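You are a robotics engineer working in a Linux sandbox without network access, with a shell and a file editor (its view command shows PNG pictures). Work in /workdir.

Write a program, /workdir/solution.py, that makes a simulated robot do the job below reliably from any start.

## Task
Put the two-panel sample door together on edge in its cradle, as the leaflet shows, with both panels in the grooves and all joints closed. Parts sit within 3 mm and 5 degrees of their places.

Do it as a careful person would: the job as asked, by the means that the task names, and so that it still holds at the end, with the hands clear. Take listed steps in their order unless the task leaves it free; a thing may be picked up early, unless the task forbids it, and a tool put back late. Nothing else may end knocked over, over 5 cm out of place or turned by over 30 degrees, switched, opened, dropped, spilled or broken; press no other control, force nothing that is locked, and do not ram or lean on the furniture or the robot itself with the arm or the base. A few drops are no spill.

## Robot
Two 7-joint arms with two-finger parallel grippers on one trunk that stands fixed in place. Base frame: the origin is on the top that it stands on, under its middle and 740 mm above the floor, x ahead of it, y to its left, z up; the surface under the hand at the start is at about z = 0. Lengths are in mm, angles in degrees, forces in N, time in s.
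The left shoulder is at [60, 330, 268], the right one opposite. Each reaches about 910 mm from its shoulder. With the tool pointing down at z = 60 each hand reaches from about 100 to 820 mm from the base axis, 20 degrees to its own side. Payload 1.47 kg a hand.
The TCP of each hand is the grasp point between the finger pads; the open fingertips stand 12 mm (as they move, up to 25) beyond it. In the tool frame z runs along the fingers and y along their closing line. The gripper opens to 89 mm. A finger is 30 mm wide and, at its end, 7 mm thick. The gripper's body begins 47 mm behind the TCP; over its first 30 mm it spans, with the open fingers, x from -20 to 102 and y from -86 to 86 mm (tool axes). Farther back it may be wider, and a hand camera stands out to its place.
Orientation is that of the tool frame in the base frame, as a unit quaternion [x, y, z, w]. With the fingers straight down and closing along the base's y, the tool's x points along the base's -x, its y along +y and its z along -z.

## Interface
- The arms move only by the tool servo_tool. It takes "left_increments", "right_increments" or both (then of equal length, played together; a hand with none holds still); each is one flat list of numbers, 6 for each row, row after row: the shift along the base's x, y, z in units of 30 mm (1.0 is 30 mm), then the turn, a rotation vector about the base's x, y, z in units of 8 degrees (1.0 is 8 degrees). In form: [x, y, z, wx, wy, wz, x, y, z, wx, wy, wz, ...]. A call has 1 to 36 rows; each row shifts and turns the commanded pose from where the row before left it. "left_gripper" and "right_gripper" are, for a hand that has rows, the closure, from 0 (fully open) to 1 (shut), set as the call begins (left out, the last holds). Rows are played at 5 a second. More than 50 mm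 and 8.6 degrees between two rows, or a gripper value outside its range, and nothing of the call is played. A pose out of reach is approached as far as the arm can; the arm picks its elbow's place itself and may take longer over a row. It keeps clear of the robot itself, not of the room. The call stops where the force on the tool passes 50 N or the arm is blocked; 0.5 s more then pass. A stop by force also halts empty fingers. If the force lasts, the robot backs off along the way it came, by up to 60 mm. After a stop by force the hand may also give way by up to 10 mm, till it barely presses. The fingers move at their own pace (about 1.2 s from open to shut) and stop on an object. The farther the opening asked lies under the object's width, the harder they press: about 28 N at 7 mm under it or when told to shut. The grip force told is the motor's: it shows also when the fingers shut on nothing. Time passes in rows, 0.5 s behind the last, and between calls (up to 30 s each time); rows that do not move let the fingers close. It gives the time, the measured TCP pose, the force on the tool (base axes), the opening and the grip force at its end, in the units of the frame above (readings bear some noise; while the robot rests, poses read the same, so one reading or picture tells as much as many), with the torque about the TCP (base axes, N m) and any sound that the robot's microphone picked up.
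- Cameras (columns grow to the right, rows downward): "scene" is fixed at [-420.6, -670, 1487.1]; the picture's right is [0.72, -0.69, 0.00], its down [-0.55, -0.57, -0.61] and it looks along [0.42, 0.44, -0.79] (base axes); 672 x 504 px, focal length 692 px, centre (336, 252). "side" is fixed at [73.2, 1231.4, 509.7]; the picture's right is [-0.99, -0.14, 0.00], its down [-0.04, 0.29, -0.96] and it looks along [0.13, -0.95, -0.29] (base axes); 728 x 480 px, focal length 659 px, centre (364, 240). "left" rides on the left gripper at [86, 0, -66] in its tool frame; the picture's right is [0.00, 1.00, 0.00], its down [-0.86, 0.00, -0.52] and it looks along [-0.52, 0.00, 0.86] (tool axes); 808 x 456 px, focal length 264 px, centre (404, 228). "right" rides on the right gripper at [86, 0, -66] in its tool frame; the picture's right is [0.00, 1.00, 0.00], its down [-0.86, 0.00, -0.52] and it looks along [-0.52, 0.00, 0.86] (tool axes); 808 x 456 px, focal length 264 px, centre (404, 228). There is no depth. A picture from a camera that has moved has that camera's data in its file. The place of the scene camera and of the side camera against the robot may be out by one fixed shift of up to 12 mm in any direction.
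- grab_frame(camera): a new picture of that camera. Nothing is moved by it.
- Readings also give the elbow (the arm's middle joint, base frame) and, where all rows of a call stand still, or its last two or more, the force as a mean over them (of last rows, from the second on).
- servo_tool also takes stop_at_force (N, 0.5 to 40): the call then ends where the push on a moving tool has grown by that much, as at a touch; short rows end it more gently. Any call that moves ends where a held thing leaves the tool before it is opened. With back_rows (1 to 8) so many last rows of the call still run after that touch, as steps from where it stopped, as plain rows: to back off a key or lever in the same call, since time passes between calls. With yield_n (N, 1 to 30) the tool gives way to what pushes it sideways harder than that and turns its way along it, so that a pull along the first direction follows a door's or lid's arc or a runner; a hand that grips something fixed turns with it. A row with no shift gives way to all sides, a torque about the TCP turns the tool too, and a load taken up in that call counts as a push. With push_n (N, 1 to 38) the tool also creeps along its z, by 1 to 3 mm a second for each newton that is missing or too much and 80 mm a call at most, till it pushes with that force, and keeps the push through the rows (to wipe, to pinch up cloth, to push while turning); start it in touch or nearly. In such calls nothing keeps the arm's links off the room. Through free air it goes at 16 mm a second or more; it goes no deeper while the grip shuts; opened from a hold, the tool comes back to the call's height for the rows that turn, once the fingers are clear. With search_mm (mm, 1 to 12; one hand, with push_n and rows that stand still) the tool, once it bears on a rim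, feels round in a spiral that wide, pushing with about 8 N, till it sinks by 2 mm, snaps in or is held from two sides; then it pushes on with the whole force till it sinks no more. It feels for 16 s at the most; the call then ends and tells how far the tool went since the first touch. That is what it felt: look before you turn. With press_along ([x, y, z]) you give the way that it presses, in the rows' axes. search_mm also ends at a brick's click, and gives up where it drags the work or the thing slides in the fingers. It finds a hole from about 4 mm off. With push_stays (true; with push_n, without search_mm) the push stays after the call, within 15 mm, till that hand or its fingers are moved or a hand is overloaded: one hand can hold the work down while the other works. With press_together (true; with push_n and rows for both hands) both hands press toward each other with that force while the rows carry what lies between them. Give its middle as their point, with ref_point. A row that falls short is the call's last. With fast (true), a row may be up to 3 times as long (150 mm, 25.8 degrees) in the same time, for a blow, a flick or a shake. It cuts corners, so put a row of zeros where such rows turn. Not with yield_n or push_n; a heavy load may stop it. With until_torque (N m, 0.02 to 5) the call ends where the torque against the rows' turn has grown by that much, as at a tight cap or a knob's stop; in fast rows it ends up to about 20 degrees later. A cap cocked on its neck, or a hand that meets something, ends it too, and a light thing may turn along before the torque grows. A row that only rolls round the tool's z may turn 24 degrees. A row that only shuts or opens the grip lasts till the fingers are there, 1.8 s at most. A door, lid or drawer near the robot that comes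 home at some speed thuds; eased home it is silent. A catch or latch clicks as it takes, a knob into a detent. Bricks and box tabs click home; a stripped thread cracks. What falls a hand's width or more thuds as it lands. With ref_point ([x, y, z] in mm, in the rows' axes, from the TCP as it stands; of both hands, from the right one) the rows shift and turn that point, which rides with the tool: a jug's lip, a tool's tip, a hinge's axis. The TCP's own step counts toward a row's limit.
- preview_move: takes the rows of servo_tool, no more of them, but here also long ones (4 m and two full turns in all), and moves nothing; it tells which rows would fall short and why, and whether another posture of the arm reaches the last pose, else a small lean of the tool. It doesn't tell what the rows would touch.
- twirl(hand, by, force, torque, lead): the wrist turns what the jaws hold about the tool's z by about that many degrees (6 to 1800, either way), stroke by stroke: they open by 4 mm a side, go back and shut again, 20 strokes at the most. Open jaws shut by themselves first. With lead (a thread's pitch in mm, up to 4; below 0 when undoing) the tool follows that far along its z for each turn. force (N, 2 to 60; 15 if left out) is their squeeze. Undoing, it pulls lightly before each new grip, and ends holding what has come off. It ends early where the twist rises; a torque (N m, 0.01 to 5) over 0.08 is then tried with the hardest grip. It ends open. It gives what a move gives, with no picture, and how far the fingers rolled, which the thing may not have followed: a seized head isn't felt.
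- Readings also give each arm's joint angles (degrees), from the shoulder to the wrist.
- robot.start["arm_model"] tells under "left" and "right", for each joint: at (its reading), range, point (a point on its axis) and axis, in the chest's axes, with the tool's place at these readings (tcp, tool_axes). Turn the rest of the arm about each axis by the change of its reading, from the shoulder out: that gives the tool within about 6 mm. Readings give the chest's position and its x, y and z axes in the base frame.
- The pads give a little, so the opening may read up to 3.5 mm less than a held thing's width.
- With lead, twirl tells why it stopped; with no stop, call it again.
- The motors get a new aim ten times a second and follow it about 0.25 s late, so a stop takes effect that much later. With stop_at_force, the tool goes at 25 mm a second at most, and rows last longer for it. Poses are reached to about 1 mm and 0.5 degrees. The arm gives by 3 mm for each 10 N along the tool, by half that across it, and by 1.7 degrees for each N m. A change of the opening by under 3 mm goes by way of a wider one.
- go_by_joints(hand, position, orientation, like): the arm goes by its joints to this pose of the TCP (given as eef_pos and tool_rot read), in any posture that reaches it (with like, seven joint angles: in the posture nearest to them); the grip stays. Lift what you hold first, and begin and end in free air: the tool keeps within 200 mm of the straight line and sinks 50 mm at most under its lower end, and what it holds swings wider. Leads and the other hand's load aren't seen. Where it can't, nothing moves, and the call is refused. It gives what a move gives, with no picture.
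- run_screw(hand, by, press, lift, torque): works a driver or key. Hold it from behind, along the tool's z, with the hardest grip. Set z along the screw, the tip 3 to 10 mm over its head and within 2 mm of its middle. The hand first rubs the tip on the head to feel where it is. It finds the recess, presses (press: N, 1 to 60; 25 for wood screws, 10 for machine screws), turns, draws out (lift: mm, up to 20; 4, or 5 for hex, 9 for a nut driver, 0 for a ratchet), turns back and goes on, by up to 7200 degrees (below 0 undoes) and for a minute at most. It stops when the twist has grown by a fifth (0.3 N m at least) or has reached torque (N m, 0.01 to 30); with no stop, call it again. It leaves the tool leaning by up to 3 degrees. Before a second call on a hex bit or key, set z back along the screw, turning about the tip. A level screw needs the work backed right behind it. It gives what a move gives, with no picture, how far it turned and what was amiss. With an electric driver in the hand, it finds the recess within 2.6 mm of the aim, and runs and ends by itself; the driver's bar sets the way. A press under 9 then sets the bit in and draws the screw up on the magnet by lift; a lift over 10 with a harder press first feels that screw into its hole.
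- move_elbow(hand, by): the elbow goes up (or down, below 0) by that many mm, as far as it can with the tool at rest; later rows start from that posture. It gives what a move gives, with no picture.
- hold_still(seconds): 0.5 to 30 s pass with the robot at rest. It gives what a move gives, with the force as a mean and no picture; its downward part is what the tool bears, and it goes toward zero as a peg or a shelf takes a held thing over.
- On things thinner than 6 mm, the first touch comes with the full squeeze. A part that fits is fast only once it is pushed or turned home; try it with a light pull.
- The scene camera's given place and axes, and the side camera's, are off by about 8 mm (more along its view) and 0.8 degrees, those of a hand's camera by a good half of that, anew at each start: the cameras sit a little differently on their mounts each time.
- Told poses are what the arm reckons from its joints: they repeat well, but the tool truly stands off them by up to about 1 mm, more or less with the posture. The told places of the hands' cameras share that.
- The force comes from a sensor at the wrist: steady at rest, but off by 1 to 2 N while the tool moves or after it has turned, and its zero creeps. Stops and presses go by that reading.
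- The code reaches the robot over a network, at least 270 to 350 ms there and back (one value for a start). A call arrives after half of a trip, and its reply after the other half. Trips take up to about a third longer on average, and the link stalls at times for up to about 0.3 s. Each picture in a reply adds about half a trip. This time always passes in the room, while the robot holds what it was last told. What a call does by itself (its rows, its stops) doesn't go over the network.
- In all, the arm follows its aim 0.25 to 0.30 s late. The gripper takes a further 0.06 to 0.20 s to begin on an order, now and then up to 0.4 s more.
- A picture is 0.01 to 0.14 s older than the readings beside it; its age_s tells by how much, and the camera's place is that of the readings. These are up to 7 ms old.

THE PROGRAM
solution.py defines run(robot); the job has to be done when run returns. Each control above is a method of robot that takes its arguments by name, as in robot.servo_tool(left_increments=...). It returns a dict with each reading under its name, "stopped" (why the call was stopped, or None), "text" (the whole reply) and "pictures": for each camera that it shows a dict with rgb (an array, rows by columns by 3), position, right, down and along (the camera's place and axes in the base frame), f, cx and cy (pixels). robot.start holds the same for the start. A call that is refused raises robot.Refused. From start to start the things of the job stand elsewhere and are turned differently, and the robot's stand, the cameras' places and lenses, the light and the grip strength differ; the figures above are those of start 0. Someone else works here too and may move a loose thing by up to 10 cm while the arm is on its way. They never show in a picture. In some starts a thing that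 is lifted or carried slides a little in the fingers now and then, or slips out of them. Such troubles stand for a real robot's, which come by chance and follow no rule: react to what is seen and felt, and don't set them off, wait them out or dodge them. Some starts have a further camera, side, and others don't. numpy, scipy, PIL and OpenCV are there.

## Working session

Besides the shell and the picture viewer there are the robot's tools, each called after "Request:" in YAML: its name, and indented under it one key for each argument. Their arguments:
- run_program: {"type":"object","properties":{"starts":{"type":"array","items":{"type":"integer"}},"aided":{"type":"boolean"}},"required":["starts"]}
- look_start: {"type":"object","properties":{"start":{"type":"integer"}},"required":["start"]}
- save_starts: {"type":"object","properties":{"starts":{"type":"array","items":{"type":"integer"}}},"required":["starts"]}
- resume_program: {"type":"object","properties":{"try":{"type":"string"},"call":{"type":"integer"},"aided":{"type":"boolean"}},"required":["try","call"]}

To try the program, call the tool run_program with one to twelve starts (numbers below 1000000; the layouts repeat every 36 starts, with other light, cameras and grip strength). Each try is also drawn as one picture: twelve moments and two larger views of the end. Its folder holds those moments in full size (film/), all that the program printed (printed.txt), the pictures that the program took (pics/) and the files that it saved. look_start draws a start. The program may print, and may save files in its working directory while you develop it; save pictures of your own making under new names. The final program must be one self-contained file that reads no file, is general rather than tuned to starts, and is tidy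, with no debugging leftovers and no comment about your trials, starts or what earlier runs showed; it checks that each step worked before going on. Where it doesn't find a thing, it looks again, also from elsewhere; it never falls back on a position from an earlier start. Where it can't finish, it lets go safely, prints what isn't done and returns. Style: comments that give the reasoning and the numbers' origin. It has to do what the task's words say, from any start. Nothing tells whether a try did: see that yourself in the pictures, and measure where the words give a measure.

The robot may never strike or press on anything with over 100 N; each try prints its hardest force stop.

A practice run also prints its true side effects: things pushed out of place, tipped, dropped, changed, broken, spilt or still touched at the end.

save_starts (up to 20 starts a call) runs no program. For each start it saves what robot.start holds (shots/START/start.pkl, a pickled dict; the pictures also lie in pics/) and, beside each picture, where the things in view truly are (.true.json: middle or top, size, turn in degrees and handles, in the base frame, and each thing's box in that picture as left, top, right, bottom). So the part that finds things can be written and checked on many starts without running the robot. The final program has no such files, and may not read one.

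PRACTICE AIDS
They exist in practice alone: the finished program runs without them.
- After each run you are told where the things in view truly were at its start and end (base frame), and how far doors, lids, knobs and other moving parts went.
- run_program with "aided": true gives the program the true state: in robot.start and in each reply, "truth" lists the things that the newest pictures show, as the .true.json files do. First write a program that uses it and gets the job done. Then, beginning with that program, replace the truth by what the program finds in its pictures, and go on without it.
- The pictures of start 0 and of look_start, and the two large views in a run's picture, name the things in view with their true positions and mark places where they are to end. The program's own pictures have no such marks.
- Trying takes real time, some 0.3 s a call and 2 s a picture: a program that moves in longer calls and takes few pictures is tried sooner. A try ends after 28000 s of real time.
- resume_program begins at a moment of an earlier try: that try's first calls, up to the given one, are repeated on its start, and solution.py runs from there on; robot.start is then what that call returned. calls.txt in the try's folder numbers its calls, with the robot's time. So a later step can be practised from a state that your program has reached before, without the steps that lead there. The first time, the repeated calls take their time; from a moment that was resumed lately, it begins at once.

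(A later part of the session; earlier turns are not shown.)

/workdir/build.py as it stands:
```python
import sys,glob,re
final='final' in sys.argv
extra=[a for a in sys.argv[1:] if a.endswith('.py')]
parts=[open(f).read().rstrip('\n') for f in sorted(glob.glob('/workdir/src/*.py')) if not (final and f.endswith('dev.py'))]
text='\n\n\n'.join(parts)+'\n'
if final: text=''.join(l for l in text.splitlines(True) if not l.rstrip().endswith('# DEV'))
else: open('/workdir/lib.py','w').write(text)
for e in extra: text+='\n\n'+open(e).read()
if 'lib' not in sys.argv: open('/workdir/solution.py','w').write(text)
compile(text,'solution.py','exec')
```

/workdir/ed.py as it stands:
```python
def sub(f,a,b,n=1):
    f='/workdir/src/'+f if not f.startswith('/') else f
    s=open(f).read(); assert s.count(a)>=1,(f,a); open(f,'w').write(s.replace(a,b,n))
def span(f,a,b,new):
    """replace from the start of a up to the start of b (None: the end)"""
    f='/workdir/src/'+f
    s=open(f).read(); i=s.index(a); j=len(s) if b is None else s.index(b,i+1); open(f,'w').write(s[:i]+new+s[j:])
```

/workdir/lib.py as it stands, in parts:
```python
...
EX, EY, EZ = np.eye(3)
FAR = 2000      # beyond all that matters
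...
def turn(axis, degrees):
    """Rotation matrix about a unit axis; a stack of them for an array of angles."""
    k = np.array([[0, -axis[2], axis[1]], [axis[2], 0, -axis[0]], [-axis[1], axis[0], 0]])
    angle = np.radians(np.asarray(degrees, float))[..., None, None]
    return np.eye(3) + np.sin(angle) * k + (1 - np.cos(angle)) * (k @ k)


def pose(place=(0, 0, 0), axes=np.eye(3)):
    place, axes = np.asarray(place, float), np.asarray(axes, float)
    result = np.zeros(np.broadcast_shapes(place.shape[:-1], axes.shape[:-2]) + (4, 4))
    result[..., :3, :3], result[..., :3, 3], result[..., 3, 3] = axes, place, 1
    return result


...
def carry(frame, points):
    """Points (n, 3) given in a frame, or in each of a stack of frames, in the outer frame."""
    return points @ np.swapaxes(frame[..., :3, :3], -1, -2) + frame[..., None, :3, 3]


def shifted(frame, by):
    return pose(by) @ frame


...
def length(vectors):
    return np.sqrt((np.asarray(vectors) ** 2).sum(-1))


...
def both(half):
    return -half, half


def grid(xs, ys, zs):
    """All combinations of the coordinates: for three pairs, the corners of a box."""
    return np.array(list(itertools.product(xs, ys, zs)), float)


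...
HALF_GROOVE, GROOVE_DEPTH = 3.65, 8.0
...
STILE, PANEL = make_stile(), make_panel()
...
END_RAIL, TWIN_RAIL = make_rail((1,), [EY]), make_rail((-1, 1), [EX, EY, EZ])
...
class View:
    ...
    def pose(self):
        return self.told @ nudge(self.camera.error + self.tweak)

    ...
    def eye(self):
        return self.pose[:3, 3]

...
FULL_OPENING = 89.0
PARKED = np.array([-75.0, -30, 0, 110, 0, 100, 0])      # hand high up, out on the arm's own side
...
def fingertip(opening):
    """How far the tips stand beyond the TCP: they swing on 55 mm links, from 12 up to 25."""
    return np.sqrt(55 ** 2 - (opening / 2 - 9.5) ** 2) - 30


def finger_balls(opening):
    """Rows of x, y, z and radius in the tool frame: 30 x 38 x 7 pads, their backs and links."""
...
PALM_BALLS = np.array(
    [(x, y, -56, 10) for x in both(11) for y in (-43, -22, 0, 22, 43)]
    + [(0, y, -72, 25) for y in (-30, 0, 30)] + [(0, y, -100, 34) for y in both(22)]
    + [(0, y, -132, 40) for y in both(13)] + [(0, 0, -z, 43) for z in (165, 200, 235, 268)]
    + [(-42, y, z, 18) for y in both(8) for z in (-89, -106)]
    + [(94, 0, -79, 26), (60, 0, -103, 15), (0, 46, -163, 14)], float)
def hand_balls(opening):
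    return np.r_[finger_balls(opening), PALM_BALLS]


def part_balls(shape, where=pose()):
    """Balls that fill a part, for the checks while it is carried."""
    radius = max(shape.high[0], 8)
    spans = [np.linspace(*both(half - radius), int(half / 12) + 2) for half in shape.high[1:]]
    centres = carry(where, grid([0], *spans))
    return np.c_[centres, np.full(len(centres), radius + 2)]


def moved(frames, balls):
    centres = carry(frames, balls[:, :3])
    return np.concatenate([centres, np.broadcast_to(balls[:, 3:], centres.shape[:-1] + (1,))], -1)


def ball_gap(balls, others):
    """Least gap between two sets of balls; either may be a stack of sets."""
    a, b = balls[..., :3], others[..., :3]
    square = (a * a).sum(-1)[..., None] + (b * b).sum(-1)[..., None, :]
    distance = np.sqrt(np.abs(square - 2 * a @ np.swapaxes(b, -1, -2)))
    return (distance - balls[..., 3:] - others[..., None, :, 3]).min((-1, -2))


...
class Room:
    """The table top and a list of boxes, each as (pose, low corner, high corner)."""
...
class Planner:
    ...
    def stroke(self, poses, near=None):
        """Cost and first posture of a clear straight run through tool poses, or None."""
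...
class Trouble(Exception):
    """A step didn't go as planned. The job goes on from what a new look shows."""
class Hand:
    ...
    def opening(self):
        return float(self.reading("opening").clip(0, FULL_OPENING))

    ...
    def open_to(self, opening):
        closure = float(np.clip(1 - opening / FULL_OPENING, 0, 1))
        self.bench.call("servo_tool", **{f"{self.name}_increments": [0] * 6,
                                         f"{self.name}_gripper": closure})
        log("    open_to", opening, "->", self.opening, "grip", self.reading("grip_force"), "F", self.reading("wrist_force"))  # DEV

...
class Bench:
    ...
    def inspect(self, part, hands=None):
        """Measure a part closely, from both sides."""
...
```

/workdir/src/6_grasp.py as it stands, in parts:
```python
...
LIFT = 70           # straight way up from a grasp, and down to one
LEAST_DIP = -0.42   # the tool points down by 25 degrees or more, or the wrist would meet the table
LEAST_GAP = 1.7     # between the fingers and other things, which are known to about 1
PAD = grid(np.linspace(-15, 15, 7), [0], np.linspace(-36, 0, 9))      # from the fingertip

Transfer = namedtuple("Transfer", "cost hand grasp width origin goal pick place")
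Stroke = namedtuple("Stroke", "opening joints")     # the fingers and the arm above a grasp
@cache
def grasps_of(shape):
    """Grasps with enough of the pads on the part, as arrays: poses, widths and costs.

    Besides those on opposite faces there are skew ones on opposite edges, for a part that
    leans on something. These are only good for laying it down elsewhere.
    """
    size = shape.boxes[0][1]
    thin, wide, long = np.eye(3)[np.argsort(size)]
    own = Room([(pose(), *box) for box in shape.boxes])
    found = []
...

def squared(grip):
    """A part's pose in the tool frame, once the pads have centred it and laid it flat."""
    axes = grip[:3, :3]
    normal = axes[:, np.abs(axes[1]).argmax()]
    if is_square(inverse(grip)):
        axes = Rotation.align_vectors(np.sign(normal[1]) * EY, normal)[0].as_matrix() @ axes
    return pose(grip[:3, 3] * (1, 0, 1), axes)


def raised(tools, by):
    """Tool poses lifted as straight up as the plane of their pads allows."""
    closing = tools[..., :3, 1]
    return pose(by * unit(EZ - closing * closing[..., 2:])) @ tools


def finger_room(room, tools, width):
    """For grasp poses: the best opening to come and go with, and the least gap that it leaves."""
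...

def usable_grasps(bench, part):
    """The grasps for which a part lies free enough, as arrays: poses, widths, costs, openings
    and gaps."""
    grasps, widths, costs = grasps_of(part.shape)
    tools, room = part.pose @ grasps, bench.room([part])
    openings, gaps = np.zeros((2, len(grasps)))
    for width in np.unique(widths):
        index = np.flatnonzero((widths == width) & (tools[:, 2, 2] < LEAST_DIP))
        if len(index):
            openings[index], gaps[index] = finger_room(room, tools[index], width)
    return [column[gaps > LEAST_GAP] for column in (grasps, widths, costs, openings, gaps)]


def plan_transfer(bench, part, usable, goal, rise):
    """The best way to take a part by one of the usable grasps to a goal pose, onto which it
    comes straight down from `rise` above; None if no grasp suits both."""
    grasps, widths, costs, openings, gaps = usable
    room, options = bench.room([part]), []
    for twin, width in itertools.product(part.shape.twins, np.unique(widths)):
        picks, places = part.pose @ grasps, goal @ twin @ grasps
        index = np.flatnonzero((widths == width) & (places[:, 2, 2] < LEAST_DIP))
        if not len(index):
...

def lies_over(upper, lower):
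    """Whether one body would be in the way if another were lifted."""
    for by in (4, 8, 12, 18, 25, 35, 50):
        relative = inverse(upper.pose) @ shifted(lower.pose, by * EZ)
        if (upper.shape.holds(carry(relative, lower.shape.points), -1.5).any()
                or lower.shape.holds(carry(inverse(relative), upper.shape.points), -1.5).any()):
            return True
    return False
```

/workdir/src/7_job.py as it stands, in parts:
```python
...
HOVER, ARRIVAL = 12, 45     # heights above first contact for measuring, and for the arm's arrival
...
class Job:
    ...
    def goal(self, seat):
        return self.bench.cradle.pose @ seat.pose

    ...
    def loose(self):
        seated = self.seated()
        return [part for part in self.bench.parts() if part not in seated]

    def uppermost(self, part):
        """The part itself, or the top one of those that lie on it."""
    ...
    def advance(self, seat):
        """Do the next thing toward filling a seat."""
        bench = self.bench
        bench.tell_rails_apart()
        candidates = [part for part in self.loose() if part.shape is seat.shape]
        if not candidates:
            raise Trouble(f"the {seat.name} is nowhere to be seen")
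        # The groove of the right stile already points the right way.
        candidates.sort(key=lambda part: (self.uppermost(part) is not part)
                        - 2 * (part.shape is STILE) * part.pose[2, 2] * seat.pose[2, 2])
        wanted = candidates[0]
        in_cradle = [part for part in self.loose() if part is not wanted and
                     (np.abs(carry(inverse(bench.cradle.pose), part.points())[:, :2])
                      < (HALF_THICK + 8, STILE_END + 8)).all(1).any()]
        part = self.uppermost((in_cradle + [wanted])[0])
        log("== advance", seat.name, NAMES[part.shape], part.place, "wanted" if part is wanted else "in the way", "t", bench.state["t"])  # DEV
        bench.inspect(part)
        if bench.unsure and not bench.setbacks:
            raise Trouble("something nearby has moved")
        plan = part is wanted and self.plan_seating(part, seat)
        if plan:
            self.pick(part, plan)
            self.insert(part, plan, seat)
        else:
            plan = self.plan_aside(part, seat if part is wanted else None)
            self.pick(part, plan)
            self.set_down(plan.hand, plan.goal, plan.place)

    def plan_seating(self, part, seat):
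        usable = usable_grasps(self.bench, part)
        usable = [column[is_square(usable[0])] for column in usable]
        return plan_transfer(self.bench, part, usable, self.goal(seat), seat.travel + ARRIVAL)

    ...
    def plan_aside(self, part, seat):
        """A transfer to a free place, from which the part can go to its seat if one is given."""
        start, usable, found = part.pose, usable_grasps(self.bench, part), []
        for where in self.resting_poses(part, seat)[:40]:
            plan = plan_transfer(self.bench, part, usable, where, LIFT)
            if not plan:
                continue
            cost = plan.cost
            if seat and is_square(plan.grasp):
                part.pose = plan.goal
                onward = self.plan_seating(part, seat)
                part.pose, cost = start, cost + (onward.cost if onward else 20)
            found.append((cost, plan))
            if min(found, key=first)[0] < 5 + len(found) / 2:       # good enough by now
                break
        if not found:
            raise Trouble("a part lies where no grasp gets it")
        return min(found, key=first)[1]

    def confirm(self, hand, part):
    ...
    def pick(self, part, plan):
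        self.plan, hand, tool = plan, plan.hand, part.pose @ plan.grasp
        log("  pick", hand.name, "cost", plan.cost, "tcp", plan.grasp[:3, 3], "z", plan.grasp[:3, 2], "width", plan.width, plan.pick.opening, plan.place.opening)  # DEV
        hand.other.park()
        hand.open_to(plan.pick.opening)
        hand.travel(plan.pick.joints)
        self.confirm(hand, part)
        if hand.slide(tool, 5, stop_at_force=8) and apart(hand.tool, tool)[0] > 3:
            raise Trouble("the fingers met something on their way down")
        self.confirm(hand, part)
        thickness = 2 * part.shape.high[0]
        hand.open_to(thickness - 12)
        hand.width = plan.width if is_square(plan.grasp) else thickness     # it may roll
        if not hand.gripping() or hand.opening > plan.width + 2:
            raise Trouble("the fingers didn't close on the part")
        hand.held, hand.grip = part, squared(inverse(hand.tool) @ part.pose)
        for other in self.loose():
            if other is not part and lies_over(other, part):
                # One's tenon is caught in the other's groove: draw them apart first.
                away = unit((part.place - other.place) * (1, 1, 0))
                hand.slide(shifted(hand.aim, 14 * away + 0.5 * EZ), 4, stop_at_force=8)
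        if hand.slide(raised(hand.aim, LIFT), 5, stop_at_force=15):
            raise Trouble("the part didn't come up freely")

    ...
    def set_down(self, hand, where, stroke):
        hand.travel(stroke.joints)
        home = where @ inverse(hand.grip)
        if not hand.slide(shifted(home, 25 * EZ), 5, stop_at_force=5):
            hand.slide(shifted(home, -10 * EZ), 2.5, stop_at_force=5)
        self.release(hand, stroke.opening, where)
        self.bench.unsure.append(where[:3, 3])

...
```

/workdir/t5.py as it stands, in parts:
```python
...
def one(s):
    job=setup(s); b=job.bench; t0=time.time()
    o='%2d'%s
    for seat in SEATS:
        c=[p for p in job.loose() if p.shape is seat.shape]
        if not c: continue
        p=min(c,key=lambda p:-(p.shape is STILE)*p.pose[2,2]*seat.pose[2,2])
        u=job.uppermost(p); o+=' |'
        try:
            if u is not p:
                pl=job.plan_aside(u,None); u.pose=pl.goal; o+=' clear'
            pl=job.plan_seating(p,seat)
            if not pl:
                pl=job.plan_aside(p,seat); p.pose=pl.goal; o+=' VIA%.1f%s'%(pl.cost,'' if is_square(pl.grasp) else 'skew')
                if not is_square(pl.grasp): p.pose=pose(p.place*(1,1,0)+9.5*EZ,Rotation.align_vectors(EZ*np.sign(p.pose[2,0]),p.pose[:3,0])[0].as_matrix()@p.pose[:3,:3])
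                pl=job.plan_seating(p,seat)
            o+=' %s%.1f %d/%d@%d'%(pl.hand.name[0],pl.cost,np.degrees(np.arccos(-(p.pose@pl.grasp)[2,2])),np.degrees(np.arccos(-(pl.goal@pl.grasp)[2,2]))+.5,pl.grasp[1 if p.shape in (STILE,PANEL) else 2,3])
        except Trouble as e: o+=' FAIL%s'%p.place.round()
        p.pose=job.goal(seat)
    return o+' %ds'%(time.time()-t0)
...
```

View /workdir/v/a.png

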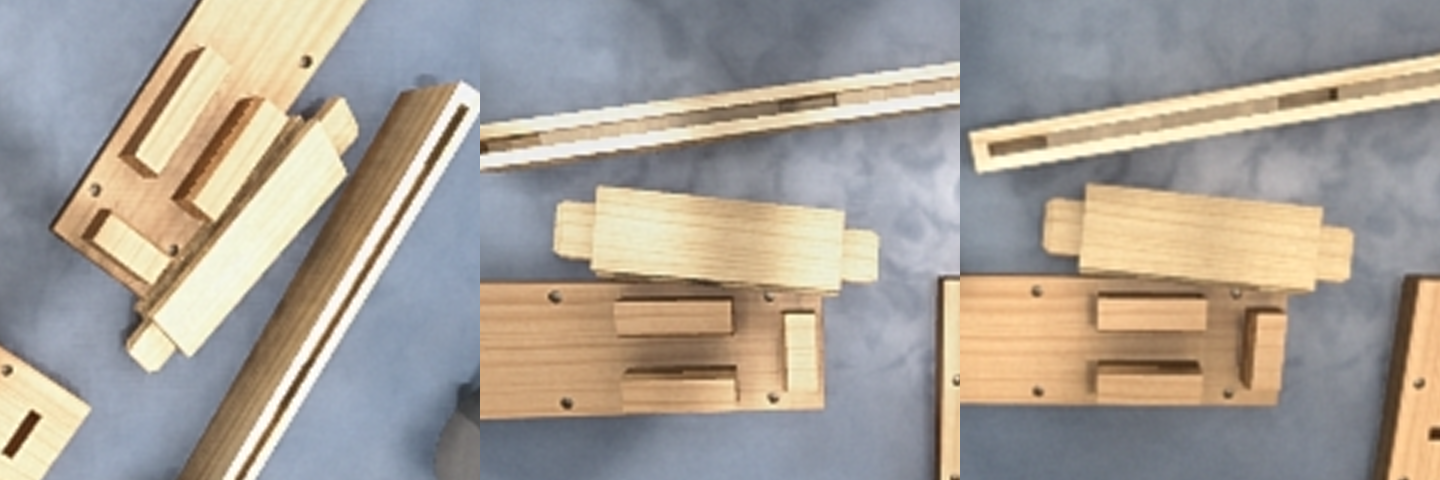

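```bash
cd /workdir; cat > e.py <<'E'
from ed import *
span('6_grasp.py','@cache\ndef grasps_of','def squared','''def grasps_across(size, axis):
    """Tool poses and costs for gripping a box along an axis, with enough of the pads on it."""
    thin, _, long = np.eye(3)[np.argsort(size * (1, 1, 1.5))]       # a tenon counts as long
    across, on_faces = np.cross(axis, long), axis.max() > 0.99
    spots = [np.linspace(*both(0.85 * half), 11 if 30 < half < 100 else 19)
             for half in (max(long @ size, 25), max(np.abs(across) @ size, 10))]
    spots = grid(*spots, [0]) @ np.array([long, across, axis])
    axes = [np.c_[np.cross(side * axis, along), side * axis, along]
            for along in turn(axis, np.arange(0, 360, 15)) @ long for side in both(1)]
    at_tips = pose(spots[:, None], axes).reshape(-1, 4, 4)
    pads = carry(at_tips, PAD)
    touching = (np.abs(pads) < size).all(-1)
    middle = (pads * touching[..., None]).sum(1) / (touching.sum(1, keepdims=True) + 1e-9)
    costs = 2 * np.maximum(0, 0.7 - touching.mean(1)) + length(middle) / 70
    good = touching.mean(1) > min(0.18, touching.mean(1).max() / 3)
    if axis @ thin < 0.99:
        # The pads must bear on both lips of a groove, or on both edges, or the part rolls.
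        needed = HALF_GROOVE if on_faces else abs(np.sign(axis) * size @ across)
        spare = np.minimum((pads @ across).max(1), -(pads @ across).min(1)) - needed
        good &= spare > 3
        costs += np.maximum(0, 5 - spare) / 3
    return at_tips[good] @ pose(-fingertip(2 * np.abs(axis) @ size) * EZ), costs[good]


@cache
def grasps_of(shape):
    """All grasps of a shape, as a table.

    The firm ones close on opposite faces of its body. The others take a tenon, or opposite
    edges of a part that leans on something; they are only good for laying it down elsewhere.
    """
    thin, wide, long = np.eye(3)[np.argsort(shape.high)]
    boxes, found = [(pose(), *box) for box in shape.boxes], []
    axes = [thin, *(turn(long, np.arange(-45, 46, 15)) @ wide)]
    for (i, (low, high)), axis in itertools.product(enumerate(shape.boxes), axes):
        width, on_faces = np.abs(axis) @ (high - low), axis.max() > 0.99
        if width < FULL_OPENING - 20:
            tools, costs = grasps_across((high - low) / 2, axis)
            tools, costs = shifted(tools, (low + high) / 2), costs + 2 * (i > 0) + 2 * (not on_faces)
            good = ((Room(boxes).gap(moved(tools, PALM_BALLS), table=-FAR) > 8)
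                    & (Room(boxes[:i]).gap(moved(tools, finger_balls(width)), table=-FAR) > 2))
            found += [(tool, width, cost, i == 0 and on_faces, 0, 0)
                      for tool, cost in zip(tools[good], costs[good])]
    return np.rec.array(found, GRASP)


def is_square(grasp):
    """Whether a grasp closes on faces, and not on edges."""
    return np.abs(grasp[:3, 1]).max() > 0.99


''')
sub('6_grasp.py','Transfer = named','''GRASP = np.dtype([("pose", float, (4, 4)), ("width", float), ("cost", float), ("firm", bool),
                  ("opening", float), ("gap", float)])
Transfer = named''')
sub('6_grasp.py','"cost hand grasp width origin','"cost hand grasp origin')
span('6_grasp.py','def usable_grasps','def lies_over','''def with_room(room, where, grasps):
    """Those grasps of a part in a given pose that leave the hand room, each with its opening
    and gap, and their indices."""
    tools, grasps = where @ grasps.pose, grasps.copy()
    grasps.gap, dipped = 0, tools[:, 2, 2] < LEAST_DIP
    for width in np.unique(grasps.width[dipped]):
        some = dipped & (grasps.width == width)
        grasps.opening[some], grasps.gap[some] = finger_room(room, tools[some], width)
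    index = np.flatnonzero(grasps.gap > LEAST_GAP)
    return grasps[index], index


def usable_grasps(bench, part):
    return with_room(bench.room([part]), part.pose, grasps_of(part.shape))[0]


def plan_transfer(bench, part, grasps, goal, rise):
    """The best way to take a part by one of its usable grasps to a goal pose, onto which it
    comes straight down from `rise` above; None if no grasp suits both."""
    room, options = bench.room([part]), []
    for end in goal @ np.array(part.shape.twins):
        gives, index = with_room(room, end, grasps)
        costs = (gives.cost + 1.5 / np.minimum(gives.gap, grasps.gap[index])
                 + 4 + 2 * ((part.pose + end) @ gives.pose)[:, 2, 2]
                 + bench.setbacks * bench.random.random(len(index)) / 2)    # try something else
        best = {}       # for each direction of the tool, the best place on the part
        for i in np.argsort(costs):
            best.setdefault(gives.pose[i, :3, :3].tobytes(), i)
        options += [(costs[i], grasps[index[i]], end, gives.opening[i]) for i in best.values()]
    planners = {hand: hand.planner([PARKED], [part]) for hand in bench.hands}
    best = None
    for cost, grasp, end, release in sorted(options, key=first):
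        if best and cost + 0.5 > best.cost:
            break
        pick, place = part.pose @ grasp.pose, end @ grasp.pose
        for hand, planner in planners.items():
            planner.tool_balls = hand_balls(grasp.opening)
            take = planner.stroke([raised(pick, LIFT), pick])
            give = take and planner.stroke([shifted(place, rise * EZ), place], take[1])
            if give and (best is None or cost + take[0] + give[0] < best.cost):
                best = Transfer(cost + take[0] + give[0], hand, grasp, part.pose, end,
                                Stroke(grasp.opening, take[1]), Stroke(release, give[1]))
    return best


''')
sub('7_job.py','''        usable = usable_grasps(self.bench, part)
        usable = [column[is_square(usable[0])] for column in usable]
        return plan_transfer(self.bench, part, usable, self.goal(seat), seat.travel + ARRIVAL)''','''        grasps = grasps_of(part.shape)
        usable = with_room(self.bench.room([part]), part.pose, grasps[grasps.firm])[0]
        return plan_transfer(self.bench, part, usable, self.goal(seat), seat.travel + ARRIVAL)''')
span('6_grasp.py','def usable_grasps','def plan_transfer','')
sub('7_job.py','''        start, usable, found = part.pose, usable_grasps(self.bench, part), []
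''','''        start, found = part.pose, []
        usable = with_room(self.bench.room([part]), part.pose, grasps_of(part.shape))[0]
''')
sub('7_job.py','if seat and is_square(plan.grasp):','if seat and is_square(plan.grasp.pose):')
sub('7_job.py','''        if not found:
            raise Trouble("a part lies where no grasp gets it")
        return min(found, key=first)[1]
''','''        return min(found, key=first)[1] if found else None

    def make_room(self, part):
        """Lay aside a neighbour of a part that no grasp gets where it lies."""
        balls = part_balls(part.shape, part.pose)
        gaps = [(ball_gap(balls, part_balls(other.shape, other.pose)), other)
                for other in self.loose() if other is not part and other.shape is not PANEL]
        for gap, other in sorted(gaps, key=first):
            if gap < 50 and self.uppermost(other) is other:
                self.bench.inspect(other)
                if self.lay_aside(other, None):
                    return
        raise Trouble("a part lies where no grasp gets it")

    def lay_aside(self, part, seat):
        plan = self.plan_aside(part, seat)
        if plan:
            self.pick(part, plan)
            self.set_down(plan.hand, plan.goal, plan.place)
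        return plan
''')
sub('7_job.py','''        else:
            plan = self.plan_aside(part, seat if part is wanted else None)
            self.pick(part, plan)
            self.set_down(plan.hand, plan.goal, plan.place)
''','''        elif not self.lay_aside(part, seat if part is wanted else None):
            self.make_room(part)
''')
sub('7_job.py','plan.hand, part.pose @ plan.grasp\n','plan.hand, part.pose @ plan.grasp.pose\n')
sub('7_job.py','plan.grasp[:3, 3], "z", plan.grasp[:3, 2], "width", plan.width,','plan.grasp.pose[:3, 3], "z", plan.grasp.pose[:3, 2], "width", plan.grasp.width, "to", plan.goal[:3, 3].round(),')
sub('7_job.py','''        thickness = 2 * part.shape.high[0]
        hand.open_to(thickness - 12)
        hand.width = plan.width if is_square(plan.grasp) else thickness     # it may roll
''','''        hand.width = plan.grasp.width * plan.grasp.firm     # in other grasps the part may roll
        hand.open_to(hand.width - 12)
''')
sub('7_job.py','plan.width + 2','plan.grasp.width + 2')
sub('7_job.py','shifted(home, -10 * EZ), 2.5','shifted(home, -16 * EZ), 2.5')
s=open('t5.py').read().replace('pl.grasp','pl.grasp.pose'); open('t5.py','w').write(s)
E
python3 e.py; python3 build.py; python3 - <<'E'
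from data import *
for sh in (STILE,PANEL,END_RAIL):
    t=time.time(); g=grasps_of(sh); print(len(g),np.unique(g.width.round(),return_counts=True),time.time()-t)
E
time python3 t5.py 2 14
```

```text
35172 (array([19., 45., 48.]), array([ 8396,  9632, 17144])) 1.8362507820129395
2360 (array([6.]), array([2360])) 0.1007997989654541
43048 (array([ 7., 19., 25., 29., 30., 45., 48.]), array([ 2360,  6232,  3368,  5448,  4024,  7968, 13648])) 4.667254686355591
 2 | r1.1 14/15@-6 | clear l3.9 45/45@-5 | l6.0 59/30@-43 | l3.2 44/45@-61 | l1.5 15/15@6 | r1.0 0/0@19 | l0.4 0/0@0 25s
14 | r0.8 0/0@0 | r3.6 30/60@0 | VIA2.9 r7.5 44/45@16 | VIA5.4skew r4.3 29/60@0 | r1.5 15/15@-6 | r1.2 0/0@19 | r3.3 44/45@-81 35s
real	0m36.984s
user	0m59.847s
sys	0m2.536s
```

```bash
cd /workdir && ls && wc -l src/*.py && cat build.py && cat mock.py
```

```text
base.py
build.py
data.py
e.py
ed.py
expl.py
keep
kin.py
lg.sh
lib.py
meas
mock.py
mont.py
pics
runs
shots
solution.py
src
start0
t1.py
t2.py
t3.py
t4.py
t5.py
t6.py
t7.py
t8.py
t9.py
v
x.py
x_survey.py
   271 src/1_geometry.py
   542 src/2_vision.py
   305 src/3_arm.py
   179 src/4_robot.py
   251 src/5_bench.py
   145 src/6_grasp.py
   338 src/7_job.py
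    53 src/9_dev.py
  2084 total
import sys,glob,re
final='final' in sys.argv
extra=[a for a in sys.argv[1:] if a.endswith('.py')]
parts=[open(f).read().rstrip('\n') for f in sorted(glob.glob('/workdir/src/*.py')) if not (final and f.endswith('dev.py'))]
text='\n\n\n'.join(parts)+'\n'
if final: text=''.join(l for l in text.splitlines(True) if not l.rstrip().endswith('# DEV'))
else: open('/workdir/lib.py','w').write(text)
for e in extra: text+='\n\n'+open(e).read()
if 'lib' not in sys.argv: open('/workdir/solution.py','w').write(text)
compile(text,'solution.py','exec')
"""kinematic stand-in for the robot, with vision stubbed: python3 mock.py [-v] [drop=N] starts..."""
from data import *
import lib, traceback
from t5 import setup
from multiprocessing import Pool
class Fake:
    class Refused(Exception): pass
    def __init__(s,n,drop):
        job=setup(n); b=job.bench; s.true=b.bodies; s.extent,s.fences=b.extent,b.fences
        s.base=b.state; s.arm={h.name:h.arm for h in b.hands}; s.mount={h.name:h.camera.mount for h in b.hands}
        s.q={h.name:h.joints for h in b.hands}; s.open=dict(left=89,right=89); s.held=dict(left=None,right=None)
        s.t=0; s.calls=0; s.pics=0; s.picks=0; s.drop=drop; s.rng=np.random.default_rng(n); s.notes=[]
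        s.seats=[(x.shape,b.cradle.pose@x.pose) for x in SEATS]
        s.start=s.reply()
    def tool(s,h): return s.arm[h].tool(s.q[h])
    def reply(s,stop=None):
        r=dict(s.base,stopped=stop,t=s.t,text=''); s.calls+=1; s.t+=0.9
        for h in s.q:
            T=s.tool(h); r.update({h+'_eef_pos':T[:3,3],h+'_tool_rot':Rotation.from_matrix(T[:3,:3]).as_quat(),h+'_joint angles':s.q[h],h+'_opening':s.open[h],h+'_grip_force':28*(s.held[h] is not None or s.open[h]<1)})
        return r
    def move(s,h,q):
        s.q[h]=q
        if s.held[h]: s.held[h][0].pose=s.tool(h)@s.held[h][1]
        hs=[x[0] for x in s.held.values() if x]
        g=Room([(b.pose,*x) for b in s.true if b not in hs for x in b.shape.boxes]).gap(np.r_[moved(s.tool(h),hand_balls(s.open[h])),s.arm[h].balls(q)[1]])
        if g<-1.5: s.notes.append('hit%d'%s.calls)
        return g
    def go_by_joints(s,hand,like,position,orientation):
        q0=s.q[hand]
        for k,q in enumerate(np.linspace(q0,like,8)):
            s.move(hand,q)
            if k==3 and s.held[hand] and s.picks in s.drop:
                b=s.held[hand][0]; s.held[hand]=None; s.open[hand]=max(0,s.open[hand]-12)
                room=Room([(o.pose,*x) for o in s.true if o is not b for x in o.shape.boxes])
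                for k in range(999):
                    p=pose(np.r_[s.rng.normal(b.place[:2],30+k/3),b.shape.high[0]],turn(EZ,s.rng.uniform(0,360))@turn(EY,90))
                    if room.gap(moved(p,part_balls(b.shape)),table=-99)>0 and p[0,3]>170: break
                b.pose=p; return s.reply('the held thing left the tool')
        s.t+=2; return s.reply()
    def hold_still(s,seconds): return s.reply()
    def grab_frame(s,camera):
        T=s.tool(camera)@s.mount[camera]; s.pics+=1
        return dict(pictures={camera:dict(s.base['pictures'][camera],position=T[:3,3],right=T[:3,0],down=T[:3,1],along=T[:3,2])})
    def servo_tool(s,stop_at_force=None,**k):
        for h in s.q:
            if h+'_increments' not in k: continue
            rows=np.reshape(k[h+'_increments'],(-1,6))*ROW_UNITS; T=s.tool(h); s.t+=len(rows)/5
            assert len(rows)<=36 and length(rows[:,:3]).max()<=50 and length(rows[:,3:]).max()<=8.6
            if h+'_gripper' in k:
                w=89*(1-k[h+'_gripper']); s.held[h]=None
                for b in [b for b in s.true if b.shape not in FIXTURES]:
                    rel=inverse(T)@b.pose; pad=carry(inverse(rel),PAD+(0,0,fingertip(w)))
                    width=2*np.abs(rel[1,:3])@b.shape.boxes[0][1] if np.abs(rel[1,:3]).max()<.97 else 2*b.shape.boxes[0][1][np.abs(rel[1,:3]).argmax()]
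                    if b.shape.holds(pad,4).any() and w<width<s.open[h]+1:
                        s.held[h]=(b,squared(rel)); w=width; s.picks+=1
                s.open[h]=w
            for row in rows:
                for _ in range(3):
                    T=pose(T[:3,3]+row[:3]/3,nudge(row/3)[:3,:3]@T[:3,:3])
                    if not row.any(): continue
                    q=s.q[h]
                    for _ in range(2): q=q+np.linalg.pinv(s.arm[h].jacobian(q))@difference(s.arm[h].tool(q),T)
                    if s.arm[h].slack(q)<0: s.notes.append('limit%d'%s.calls)
                    g=s.move(h,q)
                    if stop_at_force and row[2]<0:
                        b=s.held[h] and s.held[h][0]
                        if g<-0.3 or b and (b.points()[:,2].min()<0.3 or any(sh is b.shape and length((p[:3,3]-b.place)[:2])<3 and -3<b.place[2]-p[2,3]<0.3 for sh,p in s.seats) or sunk(b,s.true,1)):
                            return s.reply("touch; the commanded pose now lies on the row's line")
        return s.reply()
def stub(R):
    def same(a,b): return a is b or (a in RAILS and b in RAILS)
    def near(shape,where,tol):
        c=[(apart(where,t.pose@w),t.pose@w,t) for t in R.true if same(t.shape,shape) for w in (RAIL if shape in RAILS else shape).twins]
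        c=[x for x in c if x[0][0]<tol and x[0][1]<tol]
        return min(c,key=lambda x:sum(x[0]))[1:] if c else None
    def mk(shape,p): b=Body(shape,p.copy()); b.share=1; return b
    lib.calibrate=lambda v:None; lib.lines_in_space=lambda v:np.zeros((0,2,3))
    def find(views,lines,shape,bodies,most=1):
        return [mk(shape,t.pose) for t in R.true if same(t.shape,shape) and not any(same(b.shape,shape) and length(b.place-t.place)<8 for b in bodies)][:most]
    def find_near(views,shape,guess,*a,**k):
        n=near(shape,guess,15); return mk(shape,n[0]) if n and views else None
    def fit(views,spreads,*a,**k):
        for b in spreads:
            n=near(b.shape,b.pose,5)
            if n and views: b.pose=n[0].copy()
        return {b:np.zeros(6) for b in spreads}
    def groove_signs(views,b,bodies):
        t=near(b.shape,b.pose,5)[1]
        return np.array([1.,1]) if t.shape is TWIN_RAIL else np.array([-1.,1])*np.sign(t.pose[:3,1]@b.pose[:3,1])
    lib.find,lib.find_near,lib.fit,lib.groove_signs=find,find_near,fit,groove_signs
    lib.support=lambda views,b,bodies:((100 if near(b.shape,b.pose,2) else 10)*len(views),100*len(views))
    def fence_in(b): b.extent,b.fences=R.extent,R.fences
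    lib.Bench.fence_in=fence_in
def one(n):
    drop=[int(x) for a in sys.argv if a.startswith('drop=') for x in a[5:].split(',')]
    R=Fake(n,drop); stub(R); L=[]; t=time.time()
    def log(*a): L.append('c%d '%R.calls+' '.join(' '.join(str(round(x,2) if isinstance(x,float) else x) for x in a).split()))
    lib.log=log; lib.print=log
    try: lib.run(R); end=''
    except Exception: end=traceback.format_exc()[-700:]
    open(f'meas/mock{n}.txt','w').write('\n'.join(L))
    ok=sum(any(b.shape is sh and misfit(b,p)[0]<2 and misfit(b,p)[1]<3 for b in R.true) for sh,p in R.seats)
    tr=[l.split('TROUBLE ')[1][:40] for l in L if 'TROUBLE' in l]
    return f"{n}: {ok}/7 t{R.t:.0f} pics{R.pics} picks{R.picks} cpu{time.time()-t:.0f} nopath{sum('NO PATH' in l for l in L)} nowatch{sum('watcher []' in l for l in L)} {list(dict.fromkeys(R.notes))[:5] or ''} {tr or ''} {end}"
if __name__=='__main__':
    with Pool(2,maxtasksperchild=1) as p:
        for r in p.imap(one,[int(a) for a in sys.argv[1:] if a.isdigit()] or range(36)): print(r,flush=True)
```

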